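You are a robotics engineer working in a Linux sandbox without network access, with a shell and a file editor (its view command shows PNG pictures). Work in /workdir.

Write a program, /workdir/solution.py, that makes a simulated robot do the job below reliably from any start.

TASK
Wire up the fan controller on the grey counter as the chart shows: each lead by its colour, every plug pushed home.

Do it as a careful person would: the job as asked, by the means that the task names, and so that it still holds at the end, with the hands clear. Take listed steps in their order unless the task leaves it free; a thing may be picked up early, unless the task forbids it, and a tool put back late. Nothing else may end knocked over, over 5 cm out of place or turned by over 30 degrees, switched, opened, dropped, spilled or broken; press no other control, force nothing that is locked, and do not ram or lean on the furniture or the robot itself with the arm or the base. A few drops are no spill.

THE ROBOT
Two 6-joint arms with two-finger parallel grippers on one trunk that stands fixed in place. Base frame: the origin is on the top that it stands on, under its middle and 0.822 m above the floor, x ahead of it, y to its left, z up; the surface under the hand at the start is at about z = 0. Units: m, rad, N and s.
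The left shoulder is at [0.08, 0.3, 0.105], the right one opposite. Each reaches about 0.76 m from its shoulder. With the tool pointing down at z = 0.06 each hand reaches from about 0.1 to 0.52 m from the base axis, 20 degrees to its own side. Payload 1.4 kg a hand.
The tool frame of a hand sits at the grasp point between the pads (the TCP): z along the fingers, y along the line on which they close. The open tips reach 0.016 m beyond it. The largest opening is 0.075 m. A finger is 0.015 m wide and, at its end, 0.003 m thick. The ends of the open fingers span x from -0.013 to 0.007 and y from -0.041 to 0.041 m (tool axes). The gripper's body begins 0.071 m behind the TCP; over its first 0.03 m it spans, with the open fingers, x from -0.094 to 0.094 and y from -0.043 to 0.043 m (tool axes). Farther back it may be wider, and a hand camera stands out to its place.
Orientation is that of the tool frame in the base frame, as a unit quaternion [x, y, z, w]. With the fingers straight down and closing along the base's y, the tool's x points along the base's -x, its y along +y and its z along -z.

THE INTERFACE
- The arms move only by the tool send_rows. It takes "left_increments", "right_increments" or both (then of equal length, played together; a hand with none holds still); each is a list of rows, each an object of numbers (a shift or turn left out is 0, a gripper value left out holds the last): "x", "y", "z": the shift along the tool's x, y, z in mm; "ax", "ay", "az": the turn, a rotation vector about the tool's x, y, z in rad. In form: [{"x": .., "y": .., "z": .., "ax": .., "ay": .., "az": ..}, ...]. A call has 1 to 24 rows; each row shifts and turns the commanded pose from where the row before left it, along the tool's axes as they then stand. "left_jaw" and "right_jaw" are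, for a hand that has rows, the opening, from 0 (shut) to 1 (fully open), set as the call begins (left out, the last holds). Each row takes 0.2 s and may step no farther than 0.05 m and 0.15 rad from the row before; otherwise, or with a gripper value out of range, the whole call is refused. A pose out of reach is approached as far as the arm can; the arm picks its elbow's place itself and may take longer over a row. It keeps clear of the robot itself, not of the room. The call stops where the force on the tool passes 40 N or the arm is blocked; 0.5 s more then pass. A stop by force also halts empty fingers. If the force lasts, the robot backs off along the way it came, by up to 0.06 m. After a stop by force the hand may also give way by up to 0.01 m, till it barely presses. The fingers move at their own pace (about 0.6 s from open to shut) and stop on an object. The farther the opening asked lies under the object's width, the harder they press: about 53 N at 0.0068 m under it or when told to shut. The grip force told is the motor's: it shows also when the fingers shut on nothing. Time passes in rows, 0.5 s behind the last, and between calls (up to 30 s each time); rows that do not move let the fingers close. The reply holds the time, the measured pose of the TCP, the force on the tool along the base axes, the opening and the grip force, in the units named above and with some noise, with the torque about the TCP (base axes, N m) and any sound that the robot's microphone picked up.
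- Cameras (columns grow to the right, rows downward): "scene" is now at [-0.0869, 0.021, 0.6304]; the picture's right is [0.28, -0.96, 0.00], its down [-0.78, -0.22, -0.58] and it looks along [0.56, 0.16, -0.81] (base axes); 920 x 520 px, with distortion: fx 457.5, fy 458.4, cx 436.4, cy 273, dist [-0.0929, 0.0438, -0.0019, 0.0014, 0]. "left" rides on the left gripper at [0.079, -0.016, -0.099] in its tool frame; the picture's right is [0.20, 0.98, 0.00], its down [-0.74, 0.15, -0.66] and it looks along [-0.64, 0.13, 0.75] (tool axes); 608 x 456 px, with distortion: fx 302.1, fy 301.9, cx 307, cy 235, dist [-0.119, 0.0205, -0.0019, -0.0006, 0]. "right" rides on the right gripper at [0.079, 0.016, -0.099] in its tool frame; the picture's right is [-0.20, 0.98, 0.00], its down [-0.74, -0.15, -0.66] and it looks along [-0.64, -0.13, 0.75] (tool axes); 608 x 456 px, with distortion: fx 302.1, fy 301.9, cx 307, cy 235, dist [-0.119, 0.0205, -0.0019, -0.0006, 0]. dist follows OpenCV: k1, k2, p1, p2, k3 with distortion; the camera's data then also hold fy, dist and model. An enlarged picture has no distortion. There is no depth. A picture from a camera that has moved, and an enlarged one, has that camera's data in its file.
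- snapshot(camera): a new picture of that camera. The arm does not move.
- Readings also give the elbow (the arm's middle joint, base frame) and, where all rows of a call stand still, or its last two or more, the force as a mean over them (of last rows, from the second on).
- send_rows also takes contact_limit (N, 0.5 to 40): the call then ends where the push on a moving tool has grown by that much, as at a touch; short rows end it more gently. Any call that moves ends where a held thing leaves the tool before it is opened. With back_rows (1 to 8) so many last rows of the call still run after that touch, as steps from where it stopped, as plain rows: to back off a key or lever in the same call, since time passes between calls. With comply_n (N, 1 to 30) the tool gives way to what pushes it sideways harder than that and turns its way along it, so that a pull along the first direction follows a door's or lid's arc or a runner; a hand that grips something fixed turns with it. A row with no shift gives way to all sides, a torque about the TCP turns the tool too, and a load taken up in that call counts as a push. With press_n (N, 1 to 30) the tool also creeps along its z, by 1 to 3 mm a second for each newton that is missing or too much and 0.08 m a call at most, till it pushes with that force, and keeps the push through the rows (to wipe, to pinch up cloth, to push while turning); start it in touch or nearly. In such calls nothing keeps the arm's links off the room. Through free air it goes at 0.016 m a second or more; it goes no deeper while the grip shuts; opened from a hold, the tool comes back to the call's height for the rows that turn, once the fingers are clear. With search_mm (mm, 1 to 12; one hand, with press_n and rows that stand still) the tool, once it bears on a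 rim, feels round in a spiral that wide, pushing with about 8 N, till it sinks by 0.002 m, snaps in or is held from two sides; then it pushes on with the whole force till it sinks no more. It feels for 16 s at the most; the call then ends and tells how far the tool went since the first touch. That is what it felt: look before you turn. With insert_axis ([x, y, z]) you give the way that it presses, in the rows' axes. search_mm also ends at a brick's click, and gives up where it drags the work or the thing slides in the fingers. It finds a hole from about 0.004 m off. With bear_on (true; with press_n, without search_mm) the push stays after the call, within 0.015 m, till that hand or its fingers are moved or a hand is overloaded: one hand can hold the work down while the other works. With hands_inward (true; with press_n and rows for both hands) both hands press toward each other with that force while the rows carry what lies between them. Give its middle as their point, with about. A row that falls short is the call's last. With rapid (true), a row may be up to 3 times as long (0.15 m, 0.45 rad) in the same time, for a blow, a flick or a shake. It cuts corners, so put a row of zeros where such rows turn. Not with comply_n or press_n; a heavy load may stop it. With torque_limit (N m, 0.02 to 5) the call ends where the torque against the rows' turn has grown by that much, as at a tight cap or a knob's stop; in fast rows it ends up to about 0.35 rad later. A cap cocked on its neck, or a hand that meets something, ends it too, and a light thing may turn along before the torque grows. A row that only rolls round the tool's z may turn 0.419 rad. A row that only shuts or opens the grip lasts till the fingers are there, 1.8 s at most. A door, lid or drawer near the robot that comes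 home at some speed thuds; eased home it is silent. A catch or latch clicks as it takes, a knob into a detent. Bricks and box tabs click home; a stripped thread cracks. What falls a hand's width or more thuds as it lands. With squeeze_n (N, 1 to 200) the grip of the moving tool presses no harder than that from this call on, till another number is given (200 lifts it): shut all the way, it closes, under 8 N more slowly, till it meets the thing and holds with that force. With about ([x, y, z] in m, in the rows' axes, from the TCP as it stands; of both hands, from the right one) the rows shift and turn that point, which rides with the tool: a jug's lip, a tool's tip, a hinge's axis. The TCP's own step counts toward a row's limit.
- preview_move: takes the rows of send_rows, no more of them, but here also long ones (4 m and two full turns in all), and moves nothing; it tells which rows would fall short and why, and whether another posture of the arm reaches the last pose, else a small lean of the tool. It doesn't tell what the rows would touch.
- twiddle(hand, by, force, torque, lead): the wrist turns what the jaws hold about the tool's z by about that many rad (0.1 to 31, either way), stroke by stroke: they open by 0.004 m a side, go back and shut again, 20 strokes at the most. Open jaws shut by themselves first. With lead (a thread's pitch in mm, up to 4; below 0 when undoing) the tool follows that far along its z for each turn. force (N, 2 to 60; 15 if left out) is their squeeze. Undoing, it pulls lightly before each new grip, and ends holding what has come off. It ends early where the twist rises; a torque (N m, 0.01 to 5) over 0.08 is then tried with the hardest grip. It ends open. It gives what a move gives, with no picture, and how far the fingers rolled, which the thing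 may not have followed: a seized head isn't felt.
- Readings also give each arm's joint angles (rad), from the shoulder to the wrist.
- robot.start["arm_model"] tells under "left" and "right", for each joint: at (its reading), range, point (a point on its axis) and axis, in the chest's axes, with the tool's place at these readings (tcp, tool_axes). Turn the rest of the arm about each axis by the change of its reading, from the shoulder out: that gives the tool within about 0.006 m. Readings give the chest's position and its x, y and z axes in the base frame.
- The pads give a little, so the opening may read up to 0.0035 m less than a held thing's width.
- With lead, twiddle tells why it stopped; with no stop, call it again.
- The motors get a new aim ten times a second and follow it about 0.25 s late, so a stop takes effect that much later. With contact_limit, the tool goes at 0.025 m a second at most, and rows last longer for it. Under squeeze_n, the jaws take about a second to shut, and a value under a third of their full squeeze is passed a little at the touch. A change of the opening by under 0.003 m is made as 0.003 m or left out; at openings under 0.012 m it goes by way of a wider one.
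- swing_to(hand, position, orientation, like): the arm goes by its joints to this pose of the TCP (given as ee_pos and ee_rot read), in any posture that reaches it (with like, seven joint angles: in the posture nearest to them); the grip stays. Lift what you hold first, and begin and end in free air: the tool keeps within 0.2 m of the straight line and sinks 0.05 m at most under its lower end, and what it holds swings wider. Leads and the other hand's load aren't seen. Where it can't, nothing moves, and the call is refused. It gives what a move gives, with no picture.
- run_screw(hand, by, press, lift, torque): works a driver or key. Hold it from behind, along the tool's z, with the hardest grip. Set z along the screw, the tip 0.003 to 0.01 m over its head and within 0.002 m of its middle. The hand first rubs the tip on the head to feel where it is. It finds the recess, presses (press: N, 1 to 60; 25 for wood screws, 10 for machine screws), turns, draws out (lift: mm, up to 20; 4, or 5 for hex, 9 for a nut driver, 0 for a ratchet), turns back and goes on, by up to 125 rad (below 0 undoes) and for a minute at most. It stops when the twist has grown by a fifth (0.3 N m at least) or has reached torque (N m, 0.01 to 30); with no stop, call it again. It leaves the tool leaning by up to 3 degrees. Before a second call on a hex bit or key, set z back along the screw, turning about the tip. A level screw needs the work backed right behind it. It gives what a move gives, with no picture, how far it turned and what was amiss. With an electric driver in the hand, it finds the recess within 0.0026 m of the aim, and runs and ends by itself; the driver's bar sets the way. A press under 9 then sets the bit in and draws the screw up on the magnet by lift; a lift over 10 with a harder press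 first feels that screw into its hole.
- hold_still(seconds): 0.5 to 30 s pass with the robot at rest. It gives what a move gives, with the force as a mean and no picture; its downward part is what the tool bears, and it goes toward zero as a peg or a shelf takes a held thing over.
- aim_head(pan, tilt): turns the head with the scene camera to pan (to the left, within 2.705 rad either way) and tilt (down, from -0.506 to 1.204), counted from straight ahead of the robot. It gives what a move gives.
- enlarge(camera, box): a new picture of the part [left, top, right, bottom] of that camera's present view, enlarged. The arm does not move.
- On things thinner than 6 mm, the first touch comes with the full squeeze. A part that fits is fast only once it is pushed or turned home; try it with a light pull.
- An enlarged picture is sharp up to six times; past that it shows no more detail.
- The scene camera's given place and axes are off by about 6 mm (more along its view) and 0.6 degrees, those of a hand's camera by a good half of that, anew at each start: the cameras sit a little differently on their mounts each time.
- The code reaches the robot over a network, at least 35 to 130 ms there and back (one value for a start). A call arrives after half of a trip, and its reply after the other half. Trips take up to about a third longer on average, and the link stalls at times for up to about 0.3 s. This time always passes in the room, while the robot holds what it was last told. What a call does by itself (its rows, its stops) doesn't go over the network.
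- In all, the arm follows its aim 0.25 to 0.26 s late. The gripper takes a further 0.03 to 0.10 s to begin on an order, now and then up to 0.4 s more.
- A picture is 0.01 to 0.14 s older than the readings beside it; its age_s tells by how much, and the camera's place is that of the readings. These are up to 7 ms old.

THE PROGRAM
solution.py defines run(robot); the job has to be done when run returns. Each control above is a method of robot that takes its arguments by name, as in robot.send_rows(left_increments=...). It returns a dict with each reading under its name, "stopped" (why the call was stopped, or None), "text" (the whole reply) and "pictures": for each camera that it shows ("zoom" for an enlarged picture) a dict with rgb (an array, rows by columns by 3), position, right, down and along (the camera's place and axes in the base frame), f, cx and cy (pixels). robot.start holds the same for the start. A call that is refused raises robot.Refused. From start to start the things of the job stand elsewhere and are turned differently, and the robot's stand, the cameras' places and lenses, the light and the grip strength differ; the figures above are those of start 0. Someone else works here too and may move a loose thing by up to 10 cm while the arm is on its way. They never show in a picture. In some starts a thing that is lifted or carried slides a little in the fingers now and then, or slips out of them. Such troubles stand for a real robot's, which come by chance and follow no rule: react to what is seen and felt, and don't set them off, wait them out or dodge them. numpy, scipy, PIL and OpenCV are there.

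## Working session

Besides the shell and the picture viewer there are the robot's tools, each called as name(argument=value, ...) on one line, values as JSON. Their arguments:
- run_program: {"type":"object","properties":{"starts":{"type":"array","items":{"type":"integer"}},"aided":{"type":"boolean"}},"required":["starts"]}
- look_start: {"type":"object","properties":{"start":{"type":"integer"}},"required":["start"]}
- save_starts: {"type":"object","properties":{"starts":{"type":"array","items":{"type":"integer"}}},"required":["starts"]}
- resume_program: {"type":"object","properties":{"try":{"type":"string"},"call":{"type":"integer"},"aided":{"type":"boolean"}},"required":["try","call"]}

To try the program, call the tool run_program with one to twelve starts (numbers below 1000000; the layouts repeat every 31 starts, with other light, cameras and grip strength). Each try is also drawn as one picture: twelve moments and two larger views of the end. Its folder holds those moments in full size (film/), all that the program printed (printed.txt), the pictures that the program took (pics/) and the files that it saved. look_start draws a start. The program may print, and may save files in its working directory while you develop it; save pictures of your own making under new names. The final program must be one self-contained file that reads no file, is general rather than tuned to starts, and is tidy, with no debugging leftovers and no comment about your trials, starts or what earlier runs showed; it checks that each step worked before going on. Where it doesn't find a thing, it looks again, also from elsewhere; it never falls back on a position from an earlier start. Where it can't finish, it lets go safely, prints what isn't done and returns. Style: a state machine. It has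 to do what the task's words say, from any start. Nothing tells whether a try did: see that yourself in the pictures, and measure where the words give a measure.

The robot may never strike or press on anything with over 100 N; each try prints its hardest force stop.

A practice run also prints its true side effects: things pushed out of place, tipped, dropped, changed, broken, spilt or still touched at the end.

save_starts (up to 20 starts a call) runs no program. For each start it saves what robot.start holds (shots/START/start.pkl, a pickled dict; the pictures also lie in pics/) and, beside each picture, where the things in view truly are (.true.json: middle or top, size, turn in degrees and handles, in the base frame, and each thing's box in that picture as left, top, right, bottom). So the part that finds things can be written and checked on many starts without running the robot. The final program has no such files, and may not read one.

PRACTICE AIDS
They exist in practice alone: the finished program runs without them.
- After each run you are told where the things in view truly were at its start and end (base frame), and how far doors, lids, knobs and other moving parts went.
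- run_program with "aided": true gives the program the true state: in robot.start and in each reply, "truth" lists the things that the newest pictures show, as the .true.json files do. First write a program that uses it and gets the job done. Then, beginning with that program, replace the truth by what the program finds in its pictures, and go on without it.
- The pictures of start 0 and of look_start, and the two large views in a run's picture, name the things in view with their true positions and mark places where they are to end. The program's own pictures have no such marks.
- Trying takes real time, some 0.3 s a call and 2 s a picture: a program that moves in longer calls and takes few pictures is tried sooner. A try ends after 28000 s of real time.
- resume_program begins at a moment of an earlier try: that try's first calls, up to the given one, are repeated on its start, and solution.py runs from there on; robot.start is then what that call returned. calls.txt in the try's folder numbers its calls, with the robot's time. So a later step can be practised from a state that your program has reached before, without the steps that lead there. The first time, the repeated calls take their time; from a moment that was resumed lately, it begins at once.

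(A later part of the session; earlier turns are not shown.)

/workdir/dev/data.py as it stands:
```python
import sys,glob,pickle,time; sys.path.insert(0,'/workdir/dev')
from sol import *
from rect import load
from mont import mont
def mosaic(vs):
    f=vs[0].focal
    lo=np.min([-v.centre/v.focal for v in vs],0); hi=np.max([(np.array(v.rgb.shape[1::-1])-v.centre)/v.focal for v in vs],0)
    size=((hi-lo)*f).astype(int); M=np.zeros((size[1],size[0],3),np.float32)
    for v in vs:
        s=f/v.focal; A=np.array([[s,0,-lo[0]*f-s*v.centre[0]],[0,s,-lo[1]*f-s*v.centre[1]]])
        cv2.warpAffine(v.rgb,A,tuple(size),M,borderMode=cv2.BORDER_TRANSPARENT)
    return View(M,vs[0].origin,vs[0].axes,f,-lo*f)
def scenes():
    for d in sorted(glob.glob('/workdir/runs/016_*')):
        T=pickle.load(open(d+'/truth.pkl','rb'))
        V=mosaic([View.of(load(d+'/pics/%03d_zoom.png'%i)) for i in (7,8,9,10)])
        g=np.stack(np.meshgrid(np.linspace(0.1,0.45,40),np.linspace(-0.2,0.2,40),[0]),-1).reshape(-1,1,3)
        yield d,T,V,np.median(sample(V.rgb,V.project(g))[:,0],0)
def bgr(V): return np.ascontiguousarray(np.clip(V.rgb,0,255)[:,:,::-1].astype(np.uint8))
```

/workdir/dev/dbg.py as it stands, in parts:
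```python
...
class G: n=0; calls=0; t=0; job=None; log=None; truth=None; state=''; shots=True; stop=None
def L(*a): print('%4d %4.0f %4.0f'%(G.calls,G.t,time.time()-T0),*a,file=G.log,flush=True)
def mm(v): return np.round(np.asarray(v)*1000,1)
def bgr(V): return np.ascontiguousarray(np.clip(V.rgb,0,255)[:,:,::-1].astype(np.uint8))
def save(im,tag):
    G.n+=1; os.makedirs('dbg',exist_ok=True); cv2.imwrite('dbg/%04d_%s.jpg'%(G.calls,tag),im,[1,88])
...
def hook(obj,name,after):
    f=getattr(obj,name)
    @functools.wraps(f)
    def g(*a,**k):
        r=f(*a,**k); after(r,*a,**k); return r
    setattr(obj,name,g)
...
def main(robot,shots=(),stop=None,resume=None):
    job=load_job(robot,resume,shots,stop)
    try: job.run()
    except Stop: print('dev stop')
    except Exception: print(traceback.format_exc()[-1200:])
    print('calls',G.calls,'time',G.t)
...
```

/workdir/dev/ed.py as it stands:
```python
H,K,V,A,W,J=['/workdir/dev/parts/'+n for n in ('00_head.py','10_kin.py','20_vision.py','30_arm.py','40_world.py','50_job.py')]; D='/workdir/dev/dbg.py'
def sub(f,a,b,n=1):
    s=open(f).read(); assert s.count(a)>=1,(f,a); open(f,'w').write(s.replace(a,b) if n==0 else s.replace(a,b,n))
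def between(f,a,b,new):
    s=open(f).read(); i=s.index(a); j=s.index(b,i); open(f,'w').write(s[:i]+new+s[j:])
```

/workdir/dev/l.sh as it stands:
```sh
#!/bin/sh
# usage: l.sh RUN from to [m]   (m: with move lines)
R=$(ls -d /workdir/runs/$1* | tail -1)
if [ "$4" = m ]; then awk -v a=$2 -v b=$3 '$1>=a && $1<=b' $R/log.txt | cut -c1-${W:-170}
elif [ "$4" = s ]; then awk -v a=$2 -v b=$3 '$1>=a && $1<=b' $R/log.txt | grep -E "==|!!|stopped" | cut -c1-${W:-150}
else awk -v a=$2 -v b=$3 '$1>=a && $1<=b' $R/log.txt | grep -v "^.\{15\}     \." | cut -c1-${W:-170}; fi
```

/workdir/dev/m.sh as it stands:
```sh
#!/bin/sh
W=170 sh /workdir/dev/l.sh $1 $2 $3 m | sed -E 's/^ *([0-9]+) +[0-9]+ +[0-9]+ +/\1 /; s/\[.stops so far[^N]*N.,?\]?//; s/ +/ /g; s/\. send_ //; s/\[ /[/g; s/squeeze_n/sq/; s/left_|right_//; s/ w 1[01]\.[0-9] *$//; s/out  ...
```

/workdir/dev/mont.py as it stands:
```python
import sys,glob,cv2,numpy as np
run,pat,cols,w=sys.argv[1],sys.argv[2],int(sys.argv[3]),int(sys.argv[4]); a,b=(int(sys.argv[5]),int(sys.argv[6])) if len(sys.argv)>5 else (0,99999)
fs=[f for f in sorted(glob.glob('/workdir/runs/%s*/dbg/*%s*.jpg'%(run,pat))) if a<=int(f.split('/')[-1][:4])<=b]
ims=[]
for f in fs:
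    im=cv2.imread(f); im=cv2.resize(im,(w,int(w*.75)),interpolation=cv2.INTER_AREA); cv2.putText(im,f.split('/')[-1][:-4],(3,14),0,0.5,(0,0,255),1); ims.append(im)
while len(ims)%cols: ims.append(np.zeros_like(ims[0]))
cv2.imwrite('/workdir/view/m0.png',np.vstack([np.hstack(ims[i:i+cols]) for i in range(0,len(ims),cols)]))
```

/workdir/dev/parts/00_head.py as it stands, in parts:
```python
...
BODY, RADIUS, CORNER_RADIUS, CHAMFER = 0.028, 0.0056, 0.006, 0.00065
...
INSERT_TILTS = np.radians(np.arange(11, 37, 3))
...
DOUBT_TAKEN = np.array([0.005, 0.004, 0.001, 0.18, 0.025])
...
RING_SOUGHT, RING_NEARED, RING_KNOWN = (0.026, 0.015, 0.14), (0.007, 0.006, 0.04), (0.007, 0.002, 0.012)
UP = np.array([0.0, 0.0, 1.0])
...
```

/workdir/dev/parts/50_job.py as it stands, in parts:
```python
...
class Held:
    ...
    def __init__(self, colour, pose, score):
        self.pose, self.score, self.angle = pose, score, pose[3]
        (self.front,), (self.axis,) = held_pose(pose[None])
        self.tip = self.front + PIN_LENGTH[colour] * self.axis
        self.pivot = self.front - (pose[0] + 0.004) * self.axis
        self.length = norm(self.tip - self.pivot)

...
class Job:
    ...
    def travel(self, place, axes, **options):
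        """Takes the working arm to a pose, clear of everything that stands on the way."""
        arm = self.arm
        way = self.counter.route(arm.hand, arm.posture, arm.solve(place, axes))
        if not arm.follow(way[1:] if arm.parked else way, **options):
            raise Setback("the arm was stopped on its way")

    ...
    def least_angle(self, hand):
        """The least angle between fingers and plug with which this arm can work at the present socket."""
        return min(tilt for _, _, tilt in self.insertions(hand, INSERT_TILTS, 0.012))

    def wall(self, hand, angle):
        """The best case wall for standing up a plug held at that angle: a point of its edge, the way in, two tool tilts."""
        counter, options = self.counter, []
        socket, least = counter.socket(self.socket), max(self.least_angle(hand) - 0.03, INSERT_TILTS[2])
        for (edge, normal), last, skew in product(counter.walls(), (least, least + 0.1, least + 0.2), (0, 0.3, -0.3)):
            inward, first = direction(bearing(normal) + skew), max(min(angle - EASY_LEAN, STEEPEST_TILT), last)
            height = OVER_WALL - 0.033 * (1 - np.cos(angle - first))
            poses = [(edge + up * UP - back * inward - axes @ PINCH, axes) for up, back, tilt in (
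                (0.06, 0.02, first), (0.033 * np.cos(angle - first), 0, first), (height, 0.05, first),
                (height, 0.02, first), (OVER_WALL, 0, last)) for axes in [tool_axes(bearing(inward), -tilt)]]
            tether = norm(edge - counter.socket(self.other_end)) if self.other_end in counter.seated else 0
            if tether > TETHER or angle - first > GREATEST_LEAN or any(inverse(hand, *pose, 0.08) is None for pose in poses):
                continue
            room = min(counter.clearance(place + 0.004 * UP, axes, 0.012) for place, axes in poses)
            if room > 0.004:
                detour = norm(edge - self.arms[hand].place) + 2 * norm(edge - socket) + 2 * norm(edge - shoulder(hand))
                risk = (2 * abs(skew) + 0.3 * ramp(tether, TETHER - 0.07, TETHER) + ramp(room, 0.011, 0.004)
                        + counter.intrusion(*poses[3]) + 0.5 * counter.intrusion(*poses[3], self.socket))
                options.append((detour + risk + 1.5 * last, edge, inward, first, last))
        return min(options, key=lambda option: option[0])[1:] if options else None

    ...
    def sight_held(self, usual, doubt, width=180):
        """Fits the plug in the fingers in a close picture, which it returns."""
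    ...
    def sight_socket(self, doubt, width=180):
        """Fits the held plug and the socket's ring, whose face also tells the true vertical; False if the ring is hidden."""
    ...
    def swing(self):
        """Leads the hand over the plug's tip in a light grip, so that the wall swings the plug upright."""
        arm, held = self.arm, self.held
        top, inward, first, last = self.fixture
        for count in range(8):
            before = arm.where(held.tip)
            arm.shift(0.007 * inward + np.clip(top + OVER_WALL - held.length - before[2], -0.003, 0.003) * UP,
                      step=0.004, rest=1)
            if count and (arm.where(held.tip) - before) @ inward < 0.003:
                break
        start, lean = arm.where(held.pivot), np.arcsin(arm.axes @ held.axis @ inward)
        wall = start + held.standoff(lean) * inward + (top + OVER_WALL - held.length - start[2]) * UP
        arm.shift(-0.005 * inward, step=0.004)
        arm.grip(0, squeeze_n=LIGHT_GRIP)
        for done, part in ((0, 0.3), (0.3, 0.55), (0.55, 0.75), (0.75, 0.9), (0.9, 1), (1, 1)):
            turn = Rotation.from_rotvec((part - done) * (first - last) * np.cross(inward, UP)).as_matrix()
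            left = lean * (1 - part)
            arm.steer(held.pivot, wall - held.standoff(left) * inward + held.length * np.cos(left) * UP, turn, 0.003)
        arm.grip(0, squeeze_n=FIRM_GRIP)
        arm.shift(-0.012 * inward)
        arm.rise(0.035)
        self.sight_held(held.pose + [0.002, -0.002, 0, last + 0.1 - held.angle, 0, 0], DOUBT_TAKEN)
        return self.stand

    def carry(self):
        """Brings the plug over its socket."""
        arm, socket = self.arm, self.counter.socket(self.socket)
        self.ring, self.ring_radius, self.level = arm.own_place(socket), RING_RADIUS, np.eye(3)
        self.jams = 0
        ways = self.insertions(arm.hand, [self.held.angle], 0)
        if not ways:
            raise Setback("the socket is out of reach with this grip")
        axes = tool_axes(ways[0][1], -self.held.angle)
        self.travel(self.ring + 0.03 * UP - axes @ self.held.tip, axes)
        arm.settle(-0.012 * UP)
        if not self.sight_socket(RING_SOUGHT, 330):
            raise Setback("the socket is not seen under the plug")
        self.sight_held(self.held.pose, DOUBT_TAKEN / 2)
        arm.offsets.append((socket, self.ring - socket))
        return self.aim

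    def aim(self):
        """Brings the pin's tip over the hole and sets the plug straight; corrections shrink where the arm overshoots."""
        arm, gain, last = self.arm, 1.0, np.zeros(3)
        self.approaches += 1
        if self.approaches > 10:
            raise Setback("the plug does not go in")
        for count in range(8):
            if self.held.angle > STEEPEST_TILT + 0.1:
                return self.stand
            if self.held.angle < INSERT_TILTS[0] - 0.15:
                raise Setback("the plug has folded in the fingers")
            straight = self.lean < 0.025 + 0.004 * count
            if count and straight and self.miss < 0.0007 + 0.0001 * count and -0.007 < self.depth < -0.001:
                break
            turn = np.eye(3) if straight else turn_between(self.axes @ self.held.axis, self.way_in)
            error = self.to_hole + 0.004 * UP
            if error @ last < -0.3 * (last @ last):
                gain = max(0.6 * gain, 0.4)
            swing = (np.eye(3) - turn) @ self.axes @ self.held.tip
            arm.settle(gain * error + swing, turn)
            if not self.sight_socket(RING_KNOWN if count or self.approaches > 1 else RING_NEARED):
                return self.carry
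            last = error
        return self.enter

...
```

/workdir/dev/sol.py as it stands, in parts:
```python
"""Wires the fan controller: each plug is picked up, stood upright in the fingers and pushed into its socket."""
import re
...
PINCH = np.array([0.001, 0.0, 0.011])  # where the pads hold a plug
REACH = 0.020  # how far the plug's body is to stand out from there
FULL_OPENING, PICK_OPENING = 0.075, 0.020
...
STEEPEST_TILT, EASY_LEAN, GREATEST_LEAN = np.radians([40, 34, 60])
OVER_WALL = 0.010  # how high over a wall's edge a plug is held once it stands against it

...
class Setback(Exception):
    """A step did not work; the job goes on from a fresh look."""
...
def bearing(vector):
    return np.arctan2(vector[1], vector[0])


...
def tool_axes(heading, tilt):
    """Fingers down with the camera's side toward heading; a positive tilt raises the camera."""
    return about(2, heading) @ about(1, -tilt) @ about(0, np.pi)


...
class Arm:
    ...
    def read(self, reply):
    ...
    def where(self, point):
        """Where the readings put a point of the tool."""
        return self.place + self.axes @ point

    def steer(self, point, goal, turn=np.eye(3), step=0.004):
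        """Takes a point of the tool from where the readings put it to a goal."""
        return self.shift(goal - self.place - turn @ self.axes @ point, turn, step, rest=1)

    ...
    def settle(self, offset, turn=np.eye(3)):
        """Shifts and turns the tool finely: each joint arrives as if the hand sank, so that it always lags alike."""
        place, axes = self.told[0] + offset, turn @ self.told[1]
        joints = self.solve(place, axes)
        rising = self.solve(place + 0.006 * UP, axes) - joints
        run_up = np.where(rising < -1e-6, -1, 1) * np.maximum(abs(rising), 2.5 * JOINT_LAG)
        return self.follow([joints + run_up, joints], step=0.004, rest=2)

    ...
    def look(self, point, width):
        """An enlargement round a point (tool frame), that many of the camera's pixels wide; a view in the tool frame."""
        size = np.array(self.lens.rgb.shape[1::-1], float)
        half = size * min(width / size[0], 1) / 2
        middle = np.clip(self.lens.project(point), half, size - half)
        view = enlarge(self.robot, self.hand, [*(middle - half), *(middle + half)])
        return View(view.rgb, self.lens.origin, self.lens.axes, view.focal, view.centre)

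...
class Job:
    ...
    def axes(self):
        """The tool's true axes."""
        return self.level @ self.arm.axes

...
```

View /workdir/view/m0.png

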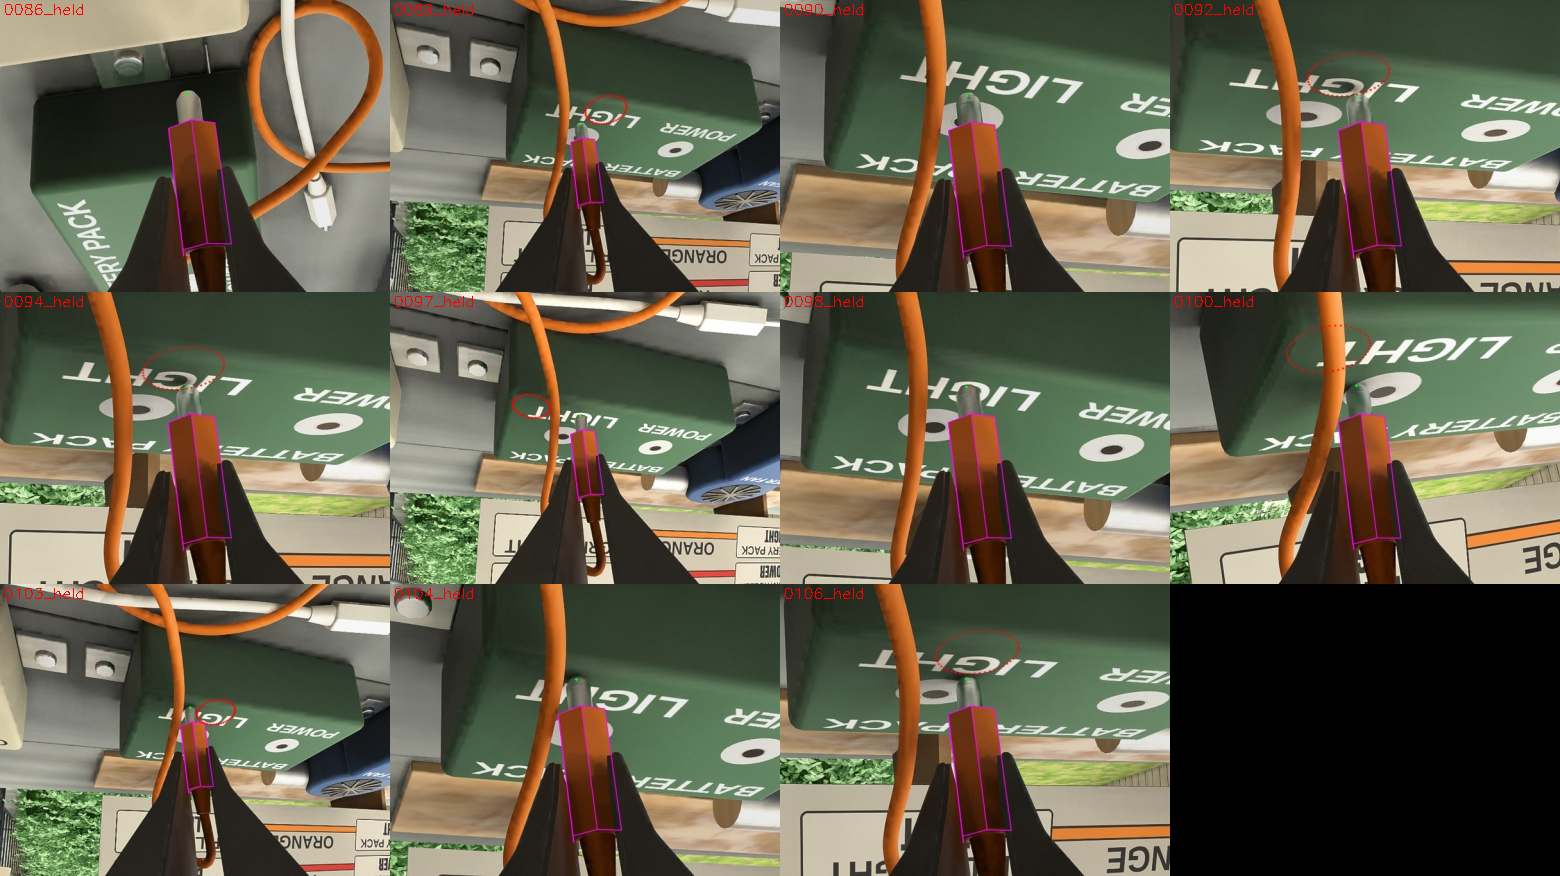

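```bash
cd /workdir && cat /tmp/r2.py; cat dev/fits.py; for r in runs/04[345]*; do echo $r $(awk '/== carry/{c=1;s=$7 $8} c&&/ ring /{printf "%s:%s ",s,$5; c=0}' $r/log.txt | sed 's/controller/c/g'); done
```

```text
import sys; sys.path.insert(0,'/workdir/dev')
from fits import *
import sol
fs=sorted(glob.glob('/workdir/runs/043*/fits/*_ring.pkl'))
out=[]
for f in fs:
    view,grey,colour,args,r=fitf(f)
    hf=f.replace('_ring','_held'); hv,_,_,_,(p,s)=fitf(hf)
    hidden=np.zeros(view.rgb.shape[:2],np.uint8); fr,ax=held_pose(p[None])
    cv2.fillConvexPoly(hidden,cv2.convexHull(np.hstack(ridge_points(hv,fr,ax,p[5:],(0,BODY)))[0].astype(np.int32)),1)
    n=fit_ring(view,*args,cv2.dilate(hidden,np.ones((7,7)))>0,grey)
    d=norm(view.project(n[0])-view.project(r[0]))/view.scale(r[0])*1000; out.append((r[2],n[2],d))
    if d>0.7 or abs(n[2]-r[2])>0.1 or n[2]<0.4: print(f[-27:],'%.2f %.2f %.1f'%out[-1])
print(len(out),np.mean(out,axis=0))
import sys; sys.path.insert(0,'/workdir/dev')
from data import *
np.set_printoptions(precision=2,suppress=True,linewidth=200)
def fit(run,n,tag='held'):
    f=glob.glob('/workdir/runs/%s*/fits/%04d_%s.pkl'%(run,n,tag))[0]; return fitf(f)
def fitf(f):
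    j,o,a,fo,c,grey,colour,(args,r)=pickle.load(open(f,'rb'))
    return View(cv2.imdecode(j,1)[:,:,::-1].astype(np.float32),o,a,fo,c),grey,colour,args,r
def draw(view,p,colour):
    im=bgr(view)
    A,B=[c[0] for c in ridge_points(view,*held_pose(p[None]),p[5:],(0,BODY))]
    for a,b in [*zip(A,B),*zip(A,A[1:]),*zip(B,B[1:])]: cv2.line(im,tuple((a*16).astype(int)),tuple((b*16).astype(int)),(255,0,255),1,cv2.LINE_AA,4)
    return im
def pic(run,call):
    d=sorted(glob.glob('/workdir/runs/%s*'%run))[-1]
    ks=[int(l.split()[0]) for l in open(d+'/calls.txt') if l.split()[-1]=='enlarge']
    fs=sorted(glob.glob(d+'/pics/*_zoom.png'),key=lambda f:int(f.split('/')[-1].split('_')[0]))
    return View.of(load(fs[ks.index(call)-len(ks)]))
class Un(pickle.Unpickler):
    def find_class(s,m,n): return type(n,(),{}) if m in('__main__','dbg') else super().find_class(m,n)
def counter_at(run,n):
    d=Un(open(glob.glob('/workdir/runs/%s*/st/%d.pkl'%(run,n))[0],'rb')).load(); c=Counter(None); vars(c).update(d['counter'])
    (j,*cam),fixed=pickle.load(open(d['view'],'rb')); c.view=View(cv2.imdecode(j,1)[:,:,::-1].astype(np.float32),*cam)
    c.fixed_colours={k:np.unpackbits(v)[:s[0]*s[1]].reshape(s)>0 for k,(v,s) in fixed.items()}; c.maps={}
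    return c,d
def crop(V,p,half=70):
    u=np.maximum(V.project(p).astype(int)-half,0); return View(V.rgb[u[1]:u[1]+2*half,u[0]:u[0]+2*half],V.origin,V.axes,V.focal,V.centre-u)
def job_at(run,n):
    class R: start=pickle.load(open('/workdir/shots/0/start.pkl','rb'))
    j=Job(R); j.counter,d=counter_at(run,n); vars(j).update(d['job'])
    for h,a in j.arms.items(): vars(a).update(d['arms'][h])
    j.arm=j.arms.get(d['hand']); return j
def pd(p): return '%.2f %s t%d r%d f%d %s'%(p.cost,p.grip.hand,np.degrees(p.grip.tilt),np.degrees(p.grip.roll),p.grip.flipped,(list((p.rest.centre[:2]*1000).round().astype(int).tolist()),int(np.degrees(p.rest.heading))) if p.rest else '')
runs/043_start0 cPOWER:0.92 batteryPOWER:0.93 cFAN:0.92 blowerFAN:0.72 blowerFAN:0.91 cALARM:0.92 buzzerALARM:0.34 buzzerALARM:0.93 buzzerALARM:0.85 cMEAT:0.93 cPIT:0.91
runs/043_start4 cPOWER:0.93 batteryPOWER:0.92 batteryPOWER:0.91 cFAN:0.93 blowerFAN:0.92 cALARM:0.93 cALARM:0.71 cALARM:0.70 cMEAT:0.67 cMEAT:0.68 cMEAT:0.88 cMEAT:0.93 cMEAT:0.93
runs/044_start1 batteryLIGHT:0.70 grillLIGHT:0.85
runs/044_start2 batteryLIGHT:0.66
runs/044_start4
runs/045_start1 batteryLIGHT:0.90
runs/045_start2 batteryLIGHT:0.66 batteryLIGHT:0.35 batteryLIGHT:0.41 batteryLIGHT:0.33 batteryLIGHT:0.37 batteryLIGHT:0.43 batteryLIGHT:0.35 batteryLIGHT:0.43 batteryLIGHT:0.40 batteryLIGHT:0.39 batteryLIGHT:0.89 grillLIGHT:0.69 cPOWER:0.80 batteryPOWER:0.78 cFAN:0.92
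runs/045_start4 batteryLIGHT:0.56 grillLIGHT:0.84 cPOWER:0.93 batteryPOWER:0.91
```

```bash
cd /workdir && cat > solution.py <<'E'
import sys,os; sys.path.insert(0,'/workdir/dev')
import dbg,sol,numpy as np
R=eval(open('/workdir/dev/resume.txt').read())
sol.LIGHT_GRIP=200
def run(robot): dbg.main(robot,shots=(),resume=R,stop=lambda j,n:n in('carry','survey','recover'))
E
echo "('045_start2',370)" > dev/resume.txt
```

```text
(no output)
```

resume_program(try="045_start2", call=370)

```text
start 2: the program ran to its end; ended at 536 s after 27 calls; force stops 0; side effects: red lead b is still touched; red lead is still touched; picture: runs/049_start2/film.png
truly, at the start (base frame, m): yellow lead middle [0.354, 0.481, 0.002]; yellow plug middle [0.385, 0.352, 0.006], turned -157.0 degrees; yellow plug middle [0.425, 0.369, 0.006], turned 23.0 degrees; green lead middle [0.23, -0.13, 0.002]; green plug middle [0.227, 0.003, 0.006], turned 172.0 degrees; green plug middle [0.27, -0.003, 0.006], turned -8.0 degrees; white lead middle [0.375, -0.201, 0.004]; white plug middle [0.401, -0.07, 0.006], turned -37.0 degrees; white plug middle [0.441, -0.085, 0.006], turned -17.0 degrees; blue lead middle [0.204, 0.493, 0.002]; blue plug middle [0.192, 0.363, 0.006], turned -176.0 degrees; blue plug middle [0.236, 0.366, 0.006], turned -176.0 degrees; red lead middle [0.229, 0.216, 0.002]; red plug middle [0.178, 0.095, 0.006], turned 166.0 degrees; red plug middle [0.22, 0.085, 0.006], turned 131.0 degrees; orange lead middle [0.384, -0.181, 0.004]
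truly, at the end (base frame, m): yellow lead middle [0.354, 0.481, 0.002]; yellow plug middle [0.385, 0.352, 0.006], turned -157.0 degrees; yellow plug middle [0.425, 0.369, 0.006], turned 23.0 degrees; green lead middle [0.23, -0.13, 0.002]; green plug middle [0.227, 0.003, 0.006], turned 172.0 degrees; green plug middle [0.27, -0.003, 0.006], turned -8.0 degrees; white lead middle [0.499, -0.067, 0.044]; white plug middle [0.4, 0.013, 0.008], turned -133.0 degrees; white plug middle [0.43, 0.03, 0.008], turned -161.0 degrees; blue lead middle [0.204, 0.493, 0.002]; blue plug middle [0.192, 0.363, 0.006], turned -176.0 degrees; blue plug middle [0.236, 0.366, 0.006], turned -176.0 degrees; red lead middle [0.309, 0.1, 0.047]; red plug middle [0.152, 0.039, 0.006], turned -67.0 degrees; red plug middle [0.319, 0.081, 0.063], turned 109.0 degrees; orange lead middle [0.534, -0.1, 0.069]
dev stop
calls 397 time 535.6
```

```bash
cd /workdir && sh dev/m.sh 049_start2 379 430 | cut -c1-120
```

```text
379 held 1.06 [18.8 -3.3 0.3] [79. -0.1 9.9]
380 l 5 p [317.4 27.4 82. ] F [-1.5 1.1 -0.7]
381 l 7 p [321.5 24.3 51.4] F [-0.5 0.1 -0.4]
381 == swing red controller POWER left
382 l 3 p [322.2 30.9 47.5] F [0. 0.5 0.5]
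383 l 3 p [326.6 36.8 50.6] F [0.7 -2.1 0. ]
384 l 3 p [326.1 43.3 50.8] F [1.1 -0.9 -0.3]
385 l 3 p [326.2 45.5 52.7] F [0.7 -3.2 -1.5]
386 l 2 p [325.3 43.6 52.9] F [-1.7 0.3 0.3]
387 l 4 {'sq': 200, 'jaw': 0.0} p [325.4 43.6 52.9] F [-1.1 -0.1 -0.4]
388 l 4 p [328.4 43.4 57.3] F [-1.7 -1.6 -1.2]
389 l 5 p [327.8 43.7 60.1] F [0. -4.2 -0.9]
390 l 5 p [327.7 44.9 60.8] F [-1.9 -6.6 -1.7]
391 l 6 p [327.9 46.7 61.2] F [-1.8 -10.5 0.5]
392 l 6 p [329.5 50.4 62.2] F [-2.6 -12.7 2.9]
393 l 5 p [330.5 59.8 60.1] F [0.2 -11.8 3.1]
394 l 4 {'sq': 200, 'jaw': 0.0} p [330.5 65.4 58.7] F [0.9 -10.7 2.3]
395 l 1 p [329.5 63.5 56.8] F [-2.1 -6.7 1.2]
396 l 4 p [321.2 88.8 82.8] F [0.2 -0.5 -1. ]
397 held 0.90 [22. -5.8 -0. ] [24.4 0.2 15.7]
397 held 0.90 [22.1 -6. 0. ] [24.5 0.2 15.7]
397 == stand red controller POWER left
```

```bash
cd /workdir && cat > dev/swingpics.py <<'E'
import sys,os; sys.path.insert(0,'/workdir/dev')
import dbg,sol,numpy as np
def after(r,arm,*a,**k):
    if dbg.G.state=='swing':
        j=dbg.G.job; dbg.L('  pivot',dbg.mm(arm.where(j.held.pivot)),'told',dbg.mm(arm.told[0]+arm.told[1]@j.held.pivot),'tilt %.1f'%np.degrees(np.arcsin(-arm.axes[2,0])),arm.force)
        dbg.save(dbg.bgr(arm.look(sol.PINCH+[0,0,0.005],150)),'sh')
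dbg.hook(sol.Arm,'play',after)
R=eval(open('/workdir/dev/resume.txt').read())
def run(robot): dbg.main(robot,shots=(),resume=R,stop=lambda j,n:n in('stand','survey','recover'))
E
cp dev/swingpics.py solution.py; echo "('045_start1',185)" > dev/resume.txt
```

```text
(no output)
```

resume_program(try="045_start1", call=185)

```text
start 1: the program ran to its end; ended at 280 s after 28 calls; force stops 0; side effects: none; picture: runs/050_start1/film.png
truly, at the start (base frame, m): yellow lead middle [0.324, 0.489, 0.002]; yellow plug middle [0.358, 0.359, 0.006], turned -156.0 degrees; yellow plug middle [0.398, 0.377, 0.006], turned 24.0 degrees; green lead middle [0.182, -0.105, 0.002]; green plug middle [0.132, 0.019, 0.006], turned -167.0 degrees; green plug middle [0.175, 0.028, 0.006], turned 12.0 degrees; white lead middle [0.356, -0.216, 0.002]; white plug middle [0.406, -0.092, 0.006], turned 149.0 degrees; white plug middle [0.444, -0.115, 0.006], turned -31.0 degrees; blue lead middle [0.198, 0.488, 0.002]; blue plug middle [0.229, 0.36, 0.006], turned -176.0 degrees; red lead middle [0.262, 0.132, 0.002]; red plug middle [0.219, 0.01, 0.006], turned 164.0 degrees; red plug middle [0.262, -0.001, 0.006], turned 163.0 degrees; orange lead middle [0.276, -0.212, 0.002]; orange plug middle [0.293, -0.082, 0.006], turned 163.0 degrees
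truly, at the end (base frame, m): yellow lead middle [0.324, 0.489, 0.002]; yellow plug middle [0.358, 0.359, 0.006], turned -156.0 degrees; yellow plug middle [0.398, 0.377, 0.006], turned 24.0 degrees; green lead middle [0.182, -0.105, 0.002]; green plug middle [0.132, 0.019, 0.006], turned -167.0 degrees; green plug middle [0.175, 0.028, 0.006], turned 12.0 degrees; white lead middle [0.356, -0.216, 0.002]; white plug middle [0.406, -0.092, 0.006], turned -31.0 degrees; white plug middle [0.443, -0.115, 0.006], turned -31.0 degrees; blue lead middle [0.198, 0.488, 0.002]; blue plug middle [0.185, 0.357, 0.006], turned -176.0 degrees; blue plug middle [0.229, 0.36, 0.006], turned -176.0 degrees; red lead middle [0.262, 0.132, 0.002]; red plug middle [0.219, 0.01, 0.006], turned 164.0 degrees; red plug middle [0.262, -0.001, 0.006], turned 163.0 degrees; orange lead middle [0.472, -0.11, 0.023]
orange lead, battery LIGHT: the plug has left the fingers
dev stop
calls 213 time 279.9
```

```bash
cd /workdir && cat runs/050_start1/log.txt | cut -c1-5,16-150 | grep -v send_ ; python dev/mont.py 050_start1 _sh 5 300 
```

```text
 185 == swing orange battery LIGHT right
 186   pivot [438.6  25.3  44.9] told [454.2  32.   64.5] tilt 24.4 [ 2.3  2.3 -0.2]
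 188   pivot [431.4  25.2  48. ] told [447.2  31.9  66.1] tilt 24.4 [2.2 2.2 0.4]
 190   pivot [429.8  26.   47.7] told [440.2  31.8  64.6] tilt 25.9 [4.2 1.8 0.6]
 192   pivot [431.6  28.1  50.7] told [445.2  31.9  64.6] tilt 25.6 [-2.6 -3.3 -1.7]
 194   pivot [431.4  29.   50. ] told [445.2  31.9  64.6] tilt 25.5 [ 0.6 -0.1 -0.4]
 196   pivot [431.2  28.2  51.3] told [439.1  28.8  64.1] tilt 24.7 [ 0.2 -1.9 -0.7]
 198   pivot [425.6  25.4  49.2] told [430.4  26.5  63.8] tilt 23.4 [3.9 1.7 1.6]
 200   pivot [418.3  24.8  51.5] told [424.8  27.   66.3] tilt 21.8 [-0.4 -1.6  0.1]
 202   pivot [417.1  25.4  53.7] told [424.5  28.1  66.9] tilt 20.8 [-0.6 -1.6 -0.6]
 204   pivot [416.7  24.9  52.5] told [424.3  28.5  65.4] tilt 20.0 [ 1.3 -0.9  0.6]
 206   pivot [416.2  25.4  52.2] told [424.3  29.5  64.9] tilt 20.0 [0.5 0.1 1.4]
 208   pivot [411.5  25.2  50.4] told [424.3  29.5  64.9] tilt 18.6 [-0.5 -1.3 -0.9]
 210   pivot [425.5  28.1  53.4] told [436.3  29.6  64.9] tilt 19.3 [-1.4 -2.1 -0.2]
 212   pivot [426.9  27.3  83.2] told [436.6  29.9 100.2] tilt 20.5 [ 0.3  0.2 -0.6]
 213 !! Setback the plug has left the fingers
```

View /workdir/view/m0.png

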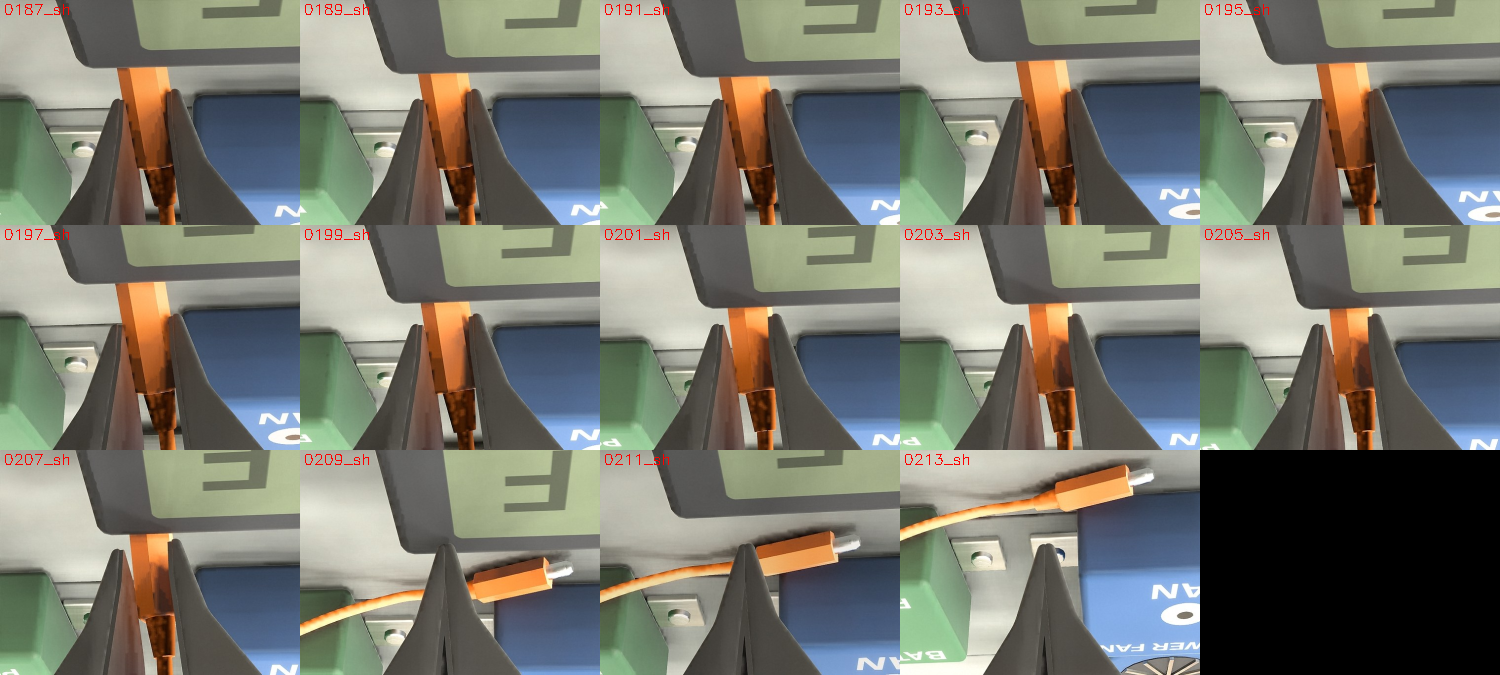

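```bash
cd /workdir && for r in runs/045* runs/044* runs/043*; do awk '/== pick/{t=$0; sub(/.*tilt/,"tilt",t); sub(/flip.*/,"",t); h=$9; p=1} p&&/seen/{s=$0} p&&/squeeze_n.: 200/{f=$0; sub(/.* F /,"",f); pf=prevf} /send_/{prevf=$0; sub(/.* F /,"",prevf); sub(/w.*/,"",prevf)} p&&/ held /{x=$0; sub(/.*held/,"",x); print $1,h,t,"|",pf,"|",f,"|",x; p=0} /== (survey|lay_down)/{p=0}' $r/log.txt | sed -E 's/ +/ /g; s/\[ /[/g'; done; grep -n "def grasp" -B22 -A16 dev/parts/40_world.py
```

```text
175 right tilt 32 roll 0 | [0.6 -4.3 6.9] | [0.1 -0.6 1.6] w 10.6 | 1.14 [17.6 -3.4 -0.1] [59.4 0.4 -0.7]
219 right tilt 23 roll 0 | [-0.1 -1.4 0.3] | [-0.9 -2.1 1.3] w 10.6 | 1.01 [18.4 -1.9 -0.1] [65.1 -0.5 1.5]
33 right tilt 32 roll 0 | [-0.4 -2.8 5.7] | [0.7 -2.1 3.8] w 10.1 | 1.11 [18.8 -5.6 -0.3] [59.6 0.6 22.8]
231 right tilt 13 roll 0 | [0.6 0.1 0.7] | [-0.2 0.4 1.1] w 10.1 | 1.17 [20.3 2.6 -0. ] [54.4 0. 13.9]
304 right tilt 2 roll 0 | [1.6 0.6 10.2] | [1. 1.5 9.3] w 10.1 | 1.00 [18.1 -0.3 -0.1] [92.7 -0.1 16.3]
370 left tilt 13 roll 0 | [0.7 5.3 12.3] | [0. 5.6 14.3] w 10.4 | 1.04 [19.1 -3. 0.3] [75.5 -0.1 3.8]
471 left tilt 32 roll 0 | [0.4 1. 2.9] | [-0.7 1.4 2.2] w 10.1 | 1.04 [18.9 -7. 0.6] [59.1 0.4 -10.9]
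554 left tilt 32 roll 0 | [-0.4 1.2 3.8] | [-0.2 0.5 2.9] w 10.6 | 1.10 [17.2 -3.2 0.1] [56.6 0.3 -2.7]
34 left tilt 2 roll 0 | [0.7 -0.1 0.7] | [-0.2 -2.6 5.4] w 10.5 | 1.04 [20. -2. 0.4] [87.1 -0.2 -17.7]
118 right tilt 23 roll 0 | [-0.3 -4.4 7.1] | [-1.3 -2. 5.1] w 10.0 | 1.09 [19.3 -7.1 -0.2] [62.8 -0.3 0.2]
192 left tilt 23 roll 0 | [0. 2.4 5.8] | [0.6 0.8 5. ] w 10.6 | 1.03 [17.2 -3.3 0.3] [68.8 0.6 -6.4]
241 left tilt 23 roll 0 | [-1.4 1.3 8.3] | [-2.4 1.3 9. ] w 9.9 | 1.04 [18.9 -7.6 0.2] [68. -0.2 -1.1]
315 right tilt 32 roll 0 | [-0.9 -1.7 3.4] | [-0.6 -2.5 3.1] w 10.3 | 1.08 [19.7 -5.3 -0.3] [57.6 -0.1 15.3]
135 right tilt 32 roll 14 | [1.6 -5. 7.6] | [1.6 -1.7 4.6] w 10.4 | 1.02 [16.6 -5.8 -0.2] [55.5 -0.4 18.2]
204 right tilt 32 roll 0 | [0.7 -0.8 2.7] | [-1.1 -2. 4.8] w 10.1 | 0.78 [17.2 -6.5 -0.8] [57. -0.8 28. ]
34 right tilt 32 roll 0 | [0.6 -2.1 3.1] | [0.8 -2.4 3.6] w 10.3 | 1.06 [16.5 -5.1 -0.2] [58.3 0.3 18.8]
100 right tilt 13 roll 0 | [1. -0.8 4.9] | [2.7 0.1 5.9] w 10.1 | 0.99 [15.8 -2.9 -0. ] [78. 0.4 -15.9]
208 right tilt 2 roll 0 | [1. -0.2 7.9] | [0. -1. 10.2] w 10.1 | 0.99 [17.1 -0.2 -0.1] [92. 0. -12.8]
317 right tilt 2 roll 0 | [2.7 0.6 10.8] | [1.8 0.6 9.1] w 10.1 | 0.95 [15.7 -0.6 -0.1] [93.4 0.7 -15.1]
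34 left tilt 2 roll 0 | [0.5 -3.8 8.6] | [-0.8 0.1 4.8] w 10.6 | 1.03 [15.9 -1.8 0.3] [86.2 -0.5 -15. ]
204 left tilt 23 roll 0 | [0.4 -0.5 0.2] | [-0.3 0. 2.2] w 10.0 | 0.89 [17.7 -4.4 0.4] [59.7 0.4 -27.4]
328 right tilt 2 roll 0 | [2.2 0.9 4.2] | [0.2 1.4 1.5] w 10.0 | 1.01 [16.9 -1.7 -0.1] [88.3 -0.4 -1.3]
111 left tilt 13 roll 0 | [1.6 4.7 14.5] | [0. 5.8 15. ] w 10.6 | 1.03 [18.1 -2.8 0.3] [78.1 -0.1 -6. ]
153 left tilt 32 roll 0 | [2.8 3.3 6.9] | [1.8 2.9 6.7] w 10.0 | 1.05 [19.2 -5.2 0.3] [58.3 -0. 15.2]
203 right tilt 32 roll 0 | [1.7 -4. 8.3] | [-0.5 -2.8 7.3] w 10.7 | 1.12 [19. -3.1 -0.2] [51.2 -0.5 7.1]
261 left tilt 32 roll 0 | [-3.8 11.7 15.6] | [0.4 3.2 7.2] w 10.6 | 1.06 [20.1 -4.9 0.5] [57.4 -0.3 -13.7]
338 left tilt 13 roll 0 | [1.3 1.3 13.8] | [2.7 -0.8 12.5] w 10.0 ['stops so far: 3, the hardest at 51 N'] | 0.98 [19.2 -4.6 0.4] [77.7 -0.3 27.6]
396 left tilt 32 roll 0 | [2.7 3.9 10.7] | [3.5 3.8 11.5] w 10.0 ['stops so far: 3, the hardest at 51 N'] | 1.05 [23.5 -4.6 0.4] [55.1 0.4 0.2]
483 left tilt 32 roll -14 | [-0.8 -2.6 5.9] | [-1.3 1.8 2.3] w 0.0 ['stops so far: 3, the hardest at 51 N', 'stopped in row 4 (left hand): the held thing left the tool; the commanded pose is now the measured one'] | thing left the tool; the commanded pose is now the measured one']
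577 left tilt 13 roll 0 | [0.4 -4.4 10.2] | [-2.4 -2.2 9.2] w 10.1 ['stops so far: 3, the hardest at 51 N'] | 0.74 [18.5 -4.9 0.7] [78.7 -1. 7.5]
726 left tilt 13 roll 0 | [4.7 7.2 25.2] | [6.8 6. 24.9] w 10.1 ['stops so far: 7, the hardest at 58 N'] | 0.85 [19.3 -1.4 0.4] [68.2 1.1 22.3]
762 left tilt 13 roll 0 | [3.1 -3.1 11.8] | [2.8 -5.9 13.9] w 10.1 ['stops so far: 7, the hardest at 58 N'] | 0.77 [19.1 -4.4 0.6] [74.3 -1.3 8.6]
881 left tilt 13 roll 0 | [0.7 -6.6 15.5] | [-0.1 -5.1 12.5] w 10.1 ['stops so far: 7, the hardest at 58 N'] | 0.80 [19. -3. 0.2] [82.5 -1.8 0.6]
986 left tilt 13 roll 0 | [0.5 -6. 16.2] | [-1.6 -3.7 13. ] w 10.4 ['stops so far: 7, the hardest at 58 N'] | 0.97 [20.1 -4.4 0.6] [73.5 -0.3 -18.6]
1071 left tilt 13 roll 0 | [4.2 0. 10.3] | [1.5 -0.1 7.9] w 10.0 ['stops so far: 7, the hardest at 58 N'] | 0.99 [20. 0.1 0.5] [63. -0.9 0.3]
1293 left tilt 32 roll 0 | [-1.7 3.2 7.1] | [-1.5 1.5 5. ] w 10.6 ['stops so far: 7, the hardest at 58 N'] | 1.09 [19.7 -4.4 0.4] [58.3 -0.3 -12.9]
31 left tilt 23 roll 0 | [3.2 11. 21.8] | [0.6 4. 10.2] w 10.6 | 1.04 [19.4 -3.6 0.2] [68.3 0.4 -11.8]
81 left tilt 13 roll 0 | [1.5 2.1 9.6] | [2. 2. 10.6] w 10.6 | 0.96 [17. 0.7 0.4] [68.2 0.5 -13.9]
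146 right tilt 32 roll 0 | [4.2 -4.8 10.4] | [1.2 -2.5 8.1] w 10.0 | 1.12 [21.8 -6. -0.3] [55.9 0.4 -15.5]
210 right tilt 32 roll 0 | [-2.3 -1.9 0.3] | [1.4 0.8 1.8] w 9.0 | 1.09 [18.7 -8.7 0.2] [55.8 2.8 13.9]
264 right tilt -31 roll 0 | [-1.2 -3. 4.5] | [0. -0.5 5.2] w 10.0 | 0.97 [19.7 0.2 -0.2] [73.6 -0.4 -10.9]
333 left tilt 32 roll 0 | [-1.5 9.7 13.8] | [0.6 2.8 7.1] w 10.6 | 1.08 [19.9 -6.2 0.6] [56.1 -0.1 -10.4]
465 left tilt 13 roll 0 | [5.3 -1.8 15.9] | [4.5 -2.9 14.2] w 10.2 ['stops so far: 3, the hardest at 48 N'] | 0.99 [19.5 -5. 0.7] [74.6 -0.4 -25.8]
538 left tilt 13 roll 0 | [2.9 -5.5 14.5] | [2. -5.4 15.1] w 10.6 ['stops so far: 3, the hardest at 48 N'] | 0.78 [18.8 -5.3 1.1] [74.4 -0.6 -10.1]
617 left tilt 13 roll 0 | [1.8 0.4 19.9] | [0.6 -1. 19.2] w 10.0 ['stops so far: 3, the hardest at 48 N'] | 0.80 [19. -6.7 1.2] [72.7 -0.5 -23.1]
746 left tilt 32 roll 0 | [5.9 2.3 11.6] | [4. 2.4 10.2] w 10.0 ['stops so far: 3, the hardest at 48 N'] | 0.98 [19.9 -6.2 1.1] [58.3 -0.4 -25.2]
856 left tilt 27 roll 0 | [-9.1 -7.8 17.7] | [-1.8 -2.5 7.8] w 10.0 ['stops so far: 8, the hardest at 48 N'] | 0.89 [18.9 -6.3 0.6] [57.5 1.3 -1.2]
921 left tilt 32 roll 0 | [-0.2 0.1 0.8] | [-0.7 0.2 0.2] w 9.7 ['stops so far: 8, the hardest at 48 N'] | 0.81 [12.4 -10.1 0.2] [54.7 -3.9 -14.9]
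979 left tilt 23 roll 0 | [0.3 -9.4 20.1] | [-0.2 -4.7 12.6] w 10.3 ['stops so far: 9, the hardest at 51 N'] | 1.00 [20.6 -4.8 0.7] [65.2 -0.5 -20.5]
1143 left tilt 32 roll 0 | [11.2 1.2 17. ] | [4.1 -1.3 10.9] w 10.0 ['stops so far: 9, the hardest at 51 N'] | 0.97 [18.1 -6.5 0.5] [57.9 -0.1 27.8]
1215 left tilt 32 roll 0 | [9.2 5.4 17. ] | [5.6 3.6 13.9] w 10.0 ['stops so far: 9, the hardest at 51 N'] | 1.07 [21.9 -5.7 0.6] [59. 0.5 -2.8]
1275 left tilt 23 roll 0 | [5.6 6.5 18.6] | [4.3 4.4 13.8] w 10.0 ['stops so far: 9, the hardest at 51 N'] | 0.93 [20.9 -2.6 0.3] [64.5 0.7 -13.8]
1319 left tilt 13 roll 0 | [-0.6 2.7 11.3] | [1.5 3.7 10.9] w 10.2 ['stops so far: 9, the hardest at 51 N'] | 0.97 [18.9 -1.4 0.4] [67.9 0.2 7.9]
1393 left tilt 23 roll 0 | [2.8 1.7 8.9] | [2.2 0.9 7.9] w 10.0 ['stops so far: 9, the hardest at 51 N'] | 1.06 [18.9 -1.4 0.6] [54.7 -0.6 13.4]
1431 left tilt 13 roll 0 | [1.7 -0.2 15.1] | [0.3 -1.7 12.5] w 10.0 ['stops so far: 9, the hardest at 51 N'] | 1.04 [19.5 -5.1 0.7] [71. -0.4 26.4]
1498 left tilt 13 roll 0 | [4.6 -2.9 13.9] | [3.2 -4.3 12.6] w 10.0 ['stops so far: 11, the hardest at 51 N'] | 1.00 [22. -4.3 0.7] [69.3 0.4 24.1]
1-
2-
3-# --------------------------------------------------------------------------- the counter
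4-
5-@dataclass
6-class Grip:
7-    """A hand's way to take a plug: tilted along it, rolled round it, the pin toward the camera's side unless flipped."""
8-    hand: str
9-    tilt: float
10-    roll: float = 0.0
11-    flipped: bool = False
12-
13-
14-class Plug:
15-    """A loose plug: the middle of its body, where its pin points and how far that dips."""
16-
17-    def __init__(self, centre, axis, score=1.0):
18-        self.centre, self.heading, self.score = centre, bearing(axis), score
19-        self.dip = np.arcsin(-axis[2]) if axis[2] < -0.42 else 0.0
20-        self.axis = direction(self.heading, -self.dip)
21-
22:    def grasp(self, grip):
23-        """The tool pose that takes it, with the fingers' ends down on what it lies on."""
24-        axes = tool_axes(self.heading + np.pi * grip.flipped, grip.tilt)
25-        axes = Rotation.from_rotvec(grip.roll * direction(self.heading)).as_matrix() @ axes
26-        pinch = self.centre - self.axis * (0 if grip.flipped else REACH - BODY / 2)
27-        lowest = ((FINGER_ENDS - PINCH) @ axes[2]).min()
28-        return pinch - axes @ PINCH - (0 if self.dip else lowest + RADIUS) * UP, axes
29-
30-
31-class Counter:
32-    """What the scene camera knows: the devices, the seated plugs and the loose leads."""
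33-
34-    def __init__(self, robot):
35-        self.robot = robot
36-        self.origin = self.axes = self.view = self.grey = self.lens = None
37-        self.fixed_colours, self.maps, self.seated = {}, {}, {}
38-
```

```bash
cd /workdir && python - <<'E'
import sys; sys.path.insert(0,'dev')
from ed import *
sub(H,"REACH = 0.020  # how far","REACH = 0.0215  # how far")
sub(H,"OVER_WALL = 0.010  # how high over a wall's edge a plug is held once it stands against it",
"""PIVOT = np.array([-0.005, 0.0, 0.011])  # about where the rear end of its body lies, on which it turns in a light grip
OVER_WALL, WALL_SLIDE = 0.009, 0.006  # the pivot's height over a wall's edge, and how far the tip is drawn up the wall""")
between(J,"        self.pivot = self.front","@dataclass\nclass Plan",'''        self.pivot = self.front - (BODY - 0.002) * self.axis
        self.length = norm(self.tip - self.pivot)

    def standoff(self, lean):
        """How far the pivot is from a wall that the plug leans on, by its tip or by its front."""
        return max(self.length * np.sin(lean) + 0.0018, norm(self.front - self.pivot) * np.sin(lean) + CORNER_RADIUS)


''')
sub(J,"max(self.least_angle(hand) - 0.03, INSERT_TILTS[2])","max(self.least_angle(hand) - 0.07, INSERT_TILTS[2])")
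between(J,"            height = OVER_WALL - 0.033","            tether = norm",'''            height = OVER_WALL - 0.036 * (1 - np.cos(angle - first))
            poses = [(edge + up * UP - back * inward - axes @ PIVOT, axes) for up, back, tilt in (
                (0.06, 0.02, first), (0.036 * np.cos(angle - first), 0.006, first), (height, 0.055, first),
                (height, 0.025, first), (OVER_WALL + WALL_SLIDE, 0.006, last))
                for axes in [tool_axes(bearing(inward), -tilt)]]
''')
sub(J,"""            left = lean * (1 - part)
            arm.steer(held.pivot, wall - held.standoff(left) * inward + held.length * np.cos(left) * UP, turn, 0.003)
""","""            left = lean * (1 - part)
            height = held.length * np.cos(left) + WALL_SLIDE * min(0.2 + part, 1)
            arm.steer(held.pivot, wall - held.standoff(left) * inward + height * UP, turn, 0.003)
""")
between(J,"        self.travel(self.ring + 0.03 * UP - axes @ self.held.tip, axes)","        self.sight_held(self.held.pose, DOUBT_TAKEN / 2)",'''        for aside in (0, 0.016, -0.016):
            self.travel(self.ring + 0.04 * UP + aside * axes[:, 1] - axes @ self.held.tip, axes)
            arm.settle(-0.012 * UP)
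            if self.sight_socket(RING_SOUGHT, 330):
                break
        else:
            raise Setback("the socket is not seen under the plug")
''')
sub(J,"            error = self.to_hole + 0.004 * UP\n","            error = self.to_hole + (0.004 if self.depth > -0.018 else 0.008) * UP\n")
E
sed -n '/def sight_socket/,/def gauge_ring/p' dev/parts/50_job.py
```

```text
    def sight_socket(self, doubt, width=180):
        """Fits the held plug and the socket's ring, whose face also tells the true vertical; False if the ring is hidden."""
        view = self.sight_held(self.held.pose, DOUBT_FIRM, width)
        arm, held = self.arm, self.held
        hidden = np.zeros(view.rgb.shape[:2], np.uint8)
        corners = np.hstack(ridge_points(view, held.front[None], held.axis[None], held.pose[5:], (0, BODY)))[0]
        cv2.fillConvexPoly(hidden, cv2.convexHull(corners.astype(np.int32)), 1)
        ring, up, score = fit_ring(arm.in_base(view, self.axes), self.ring, self.ring_radius, doubt,
                                   cv2.dilate(hidden, np.ones((7, 7))) > 0, arm.grey)
        if score > 0.3:
            righting = turn_between(up, UP)
            self.ring, self.level = arm.place + righting @ (ring - arm.place), righting @ self.level
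        return score > 0.3

    def gauge_ring(self):
```

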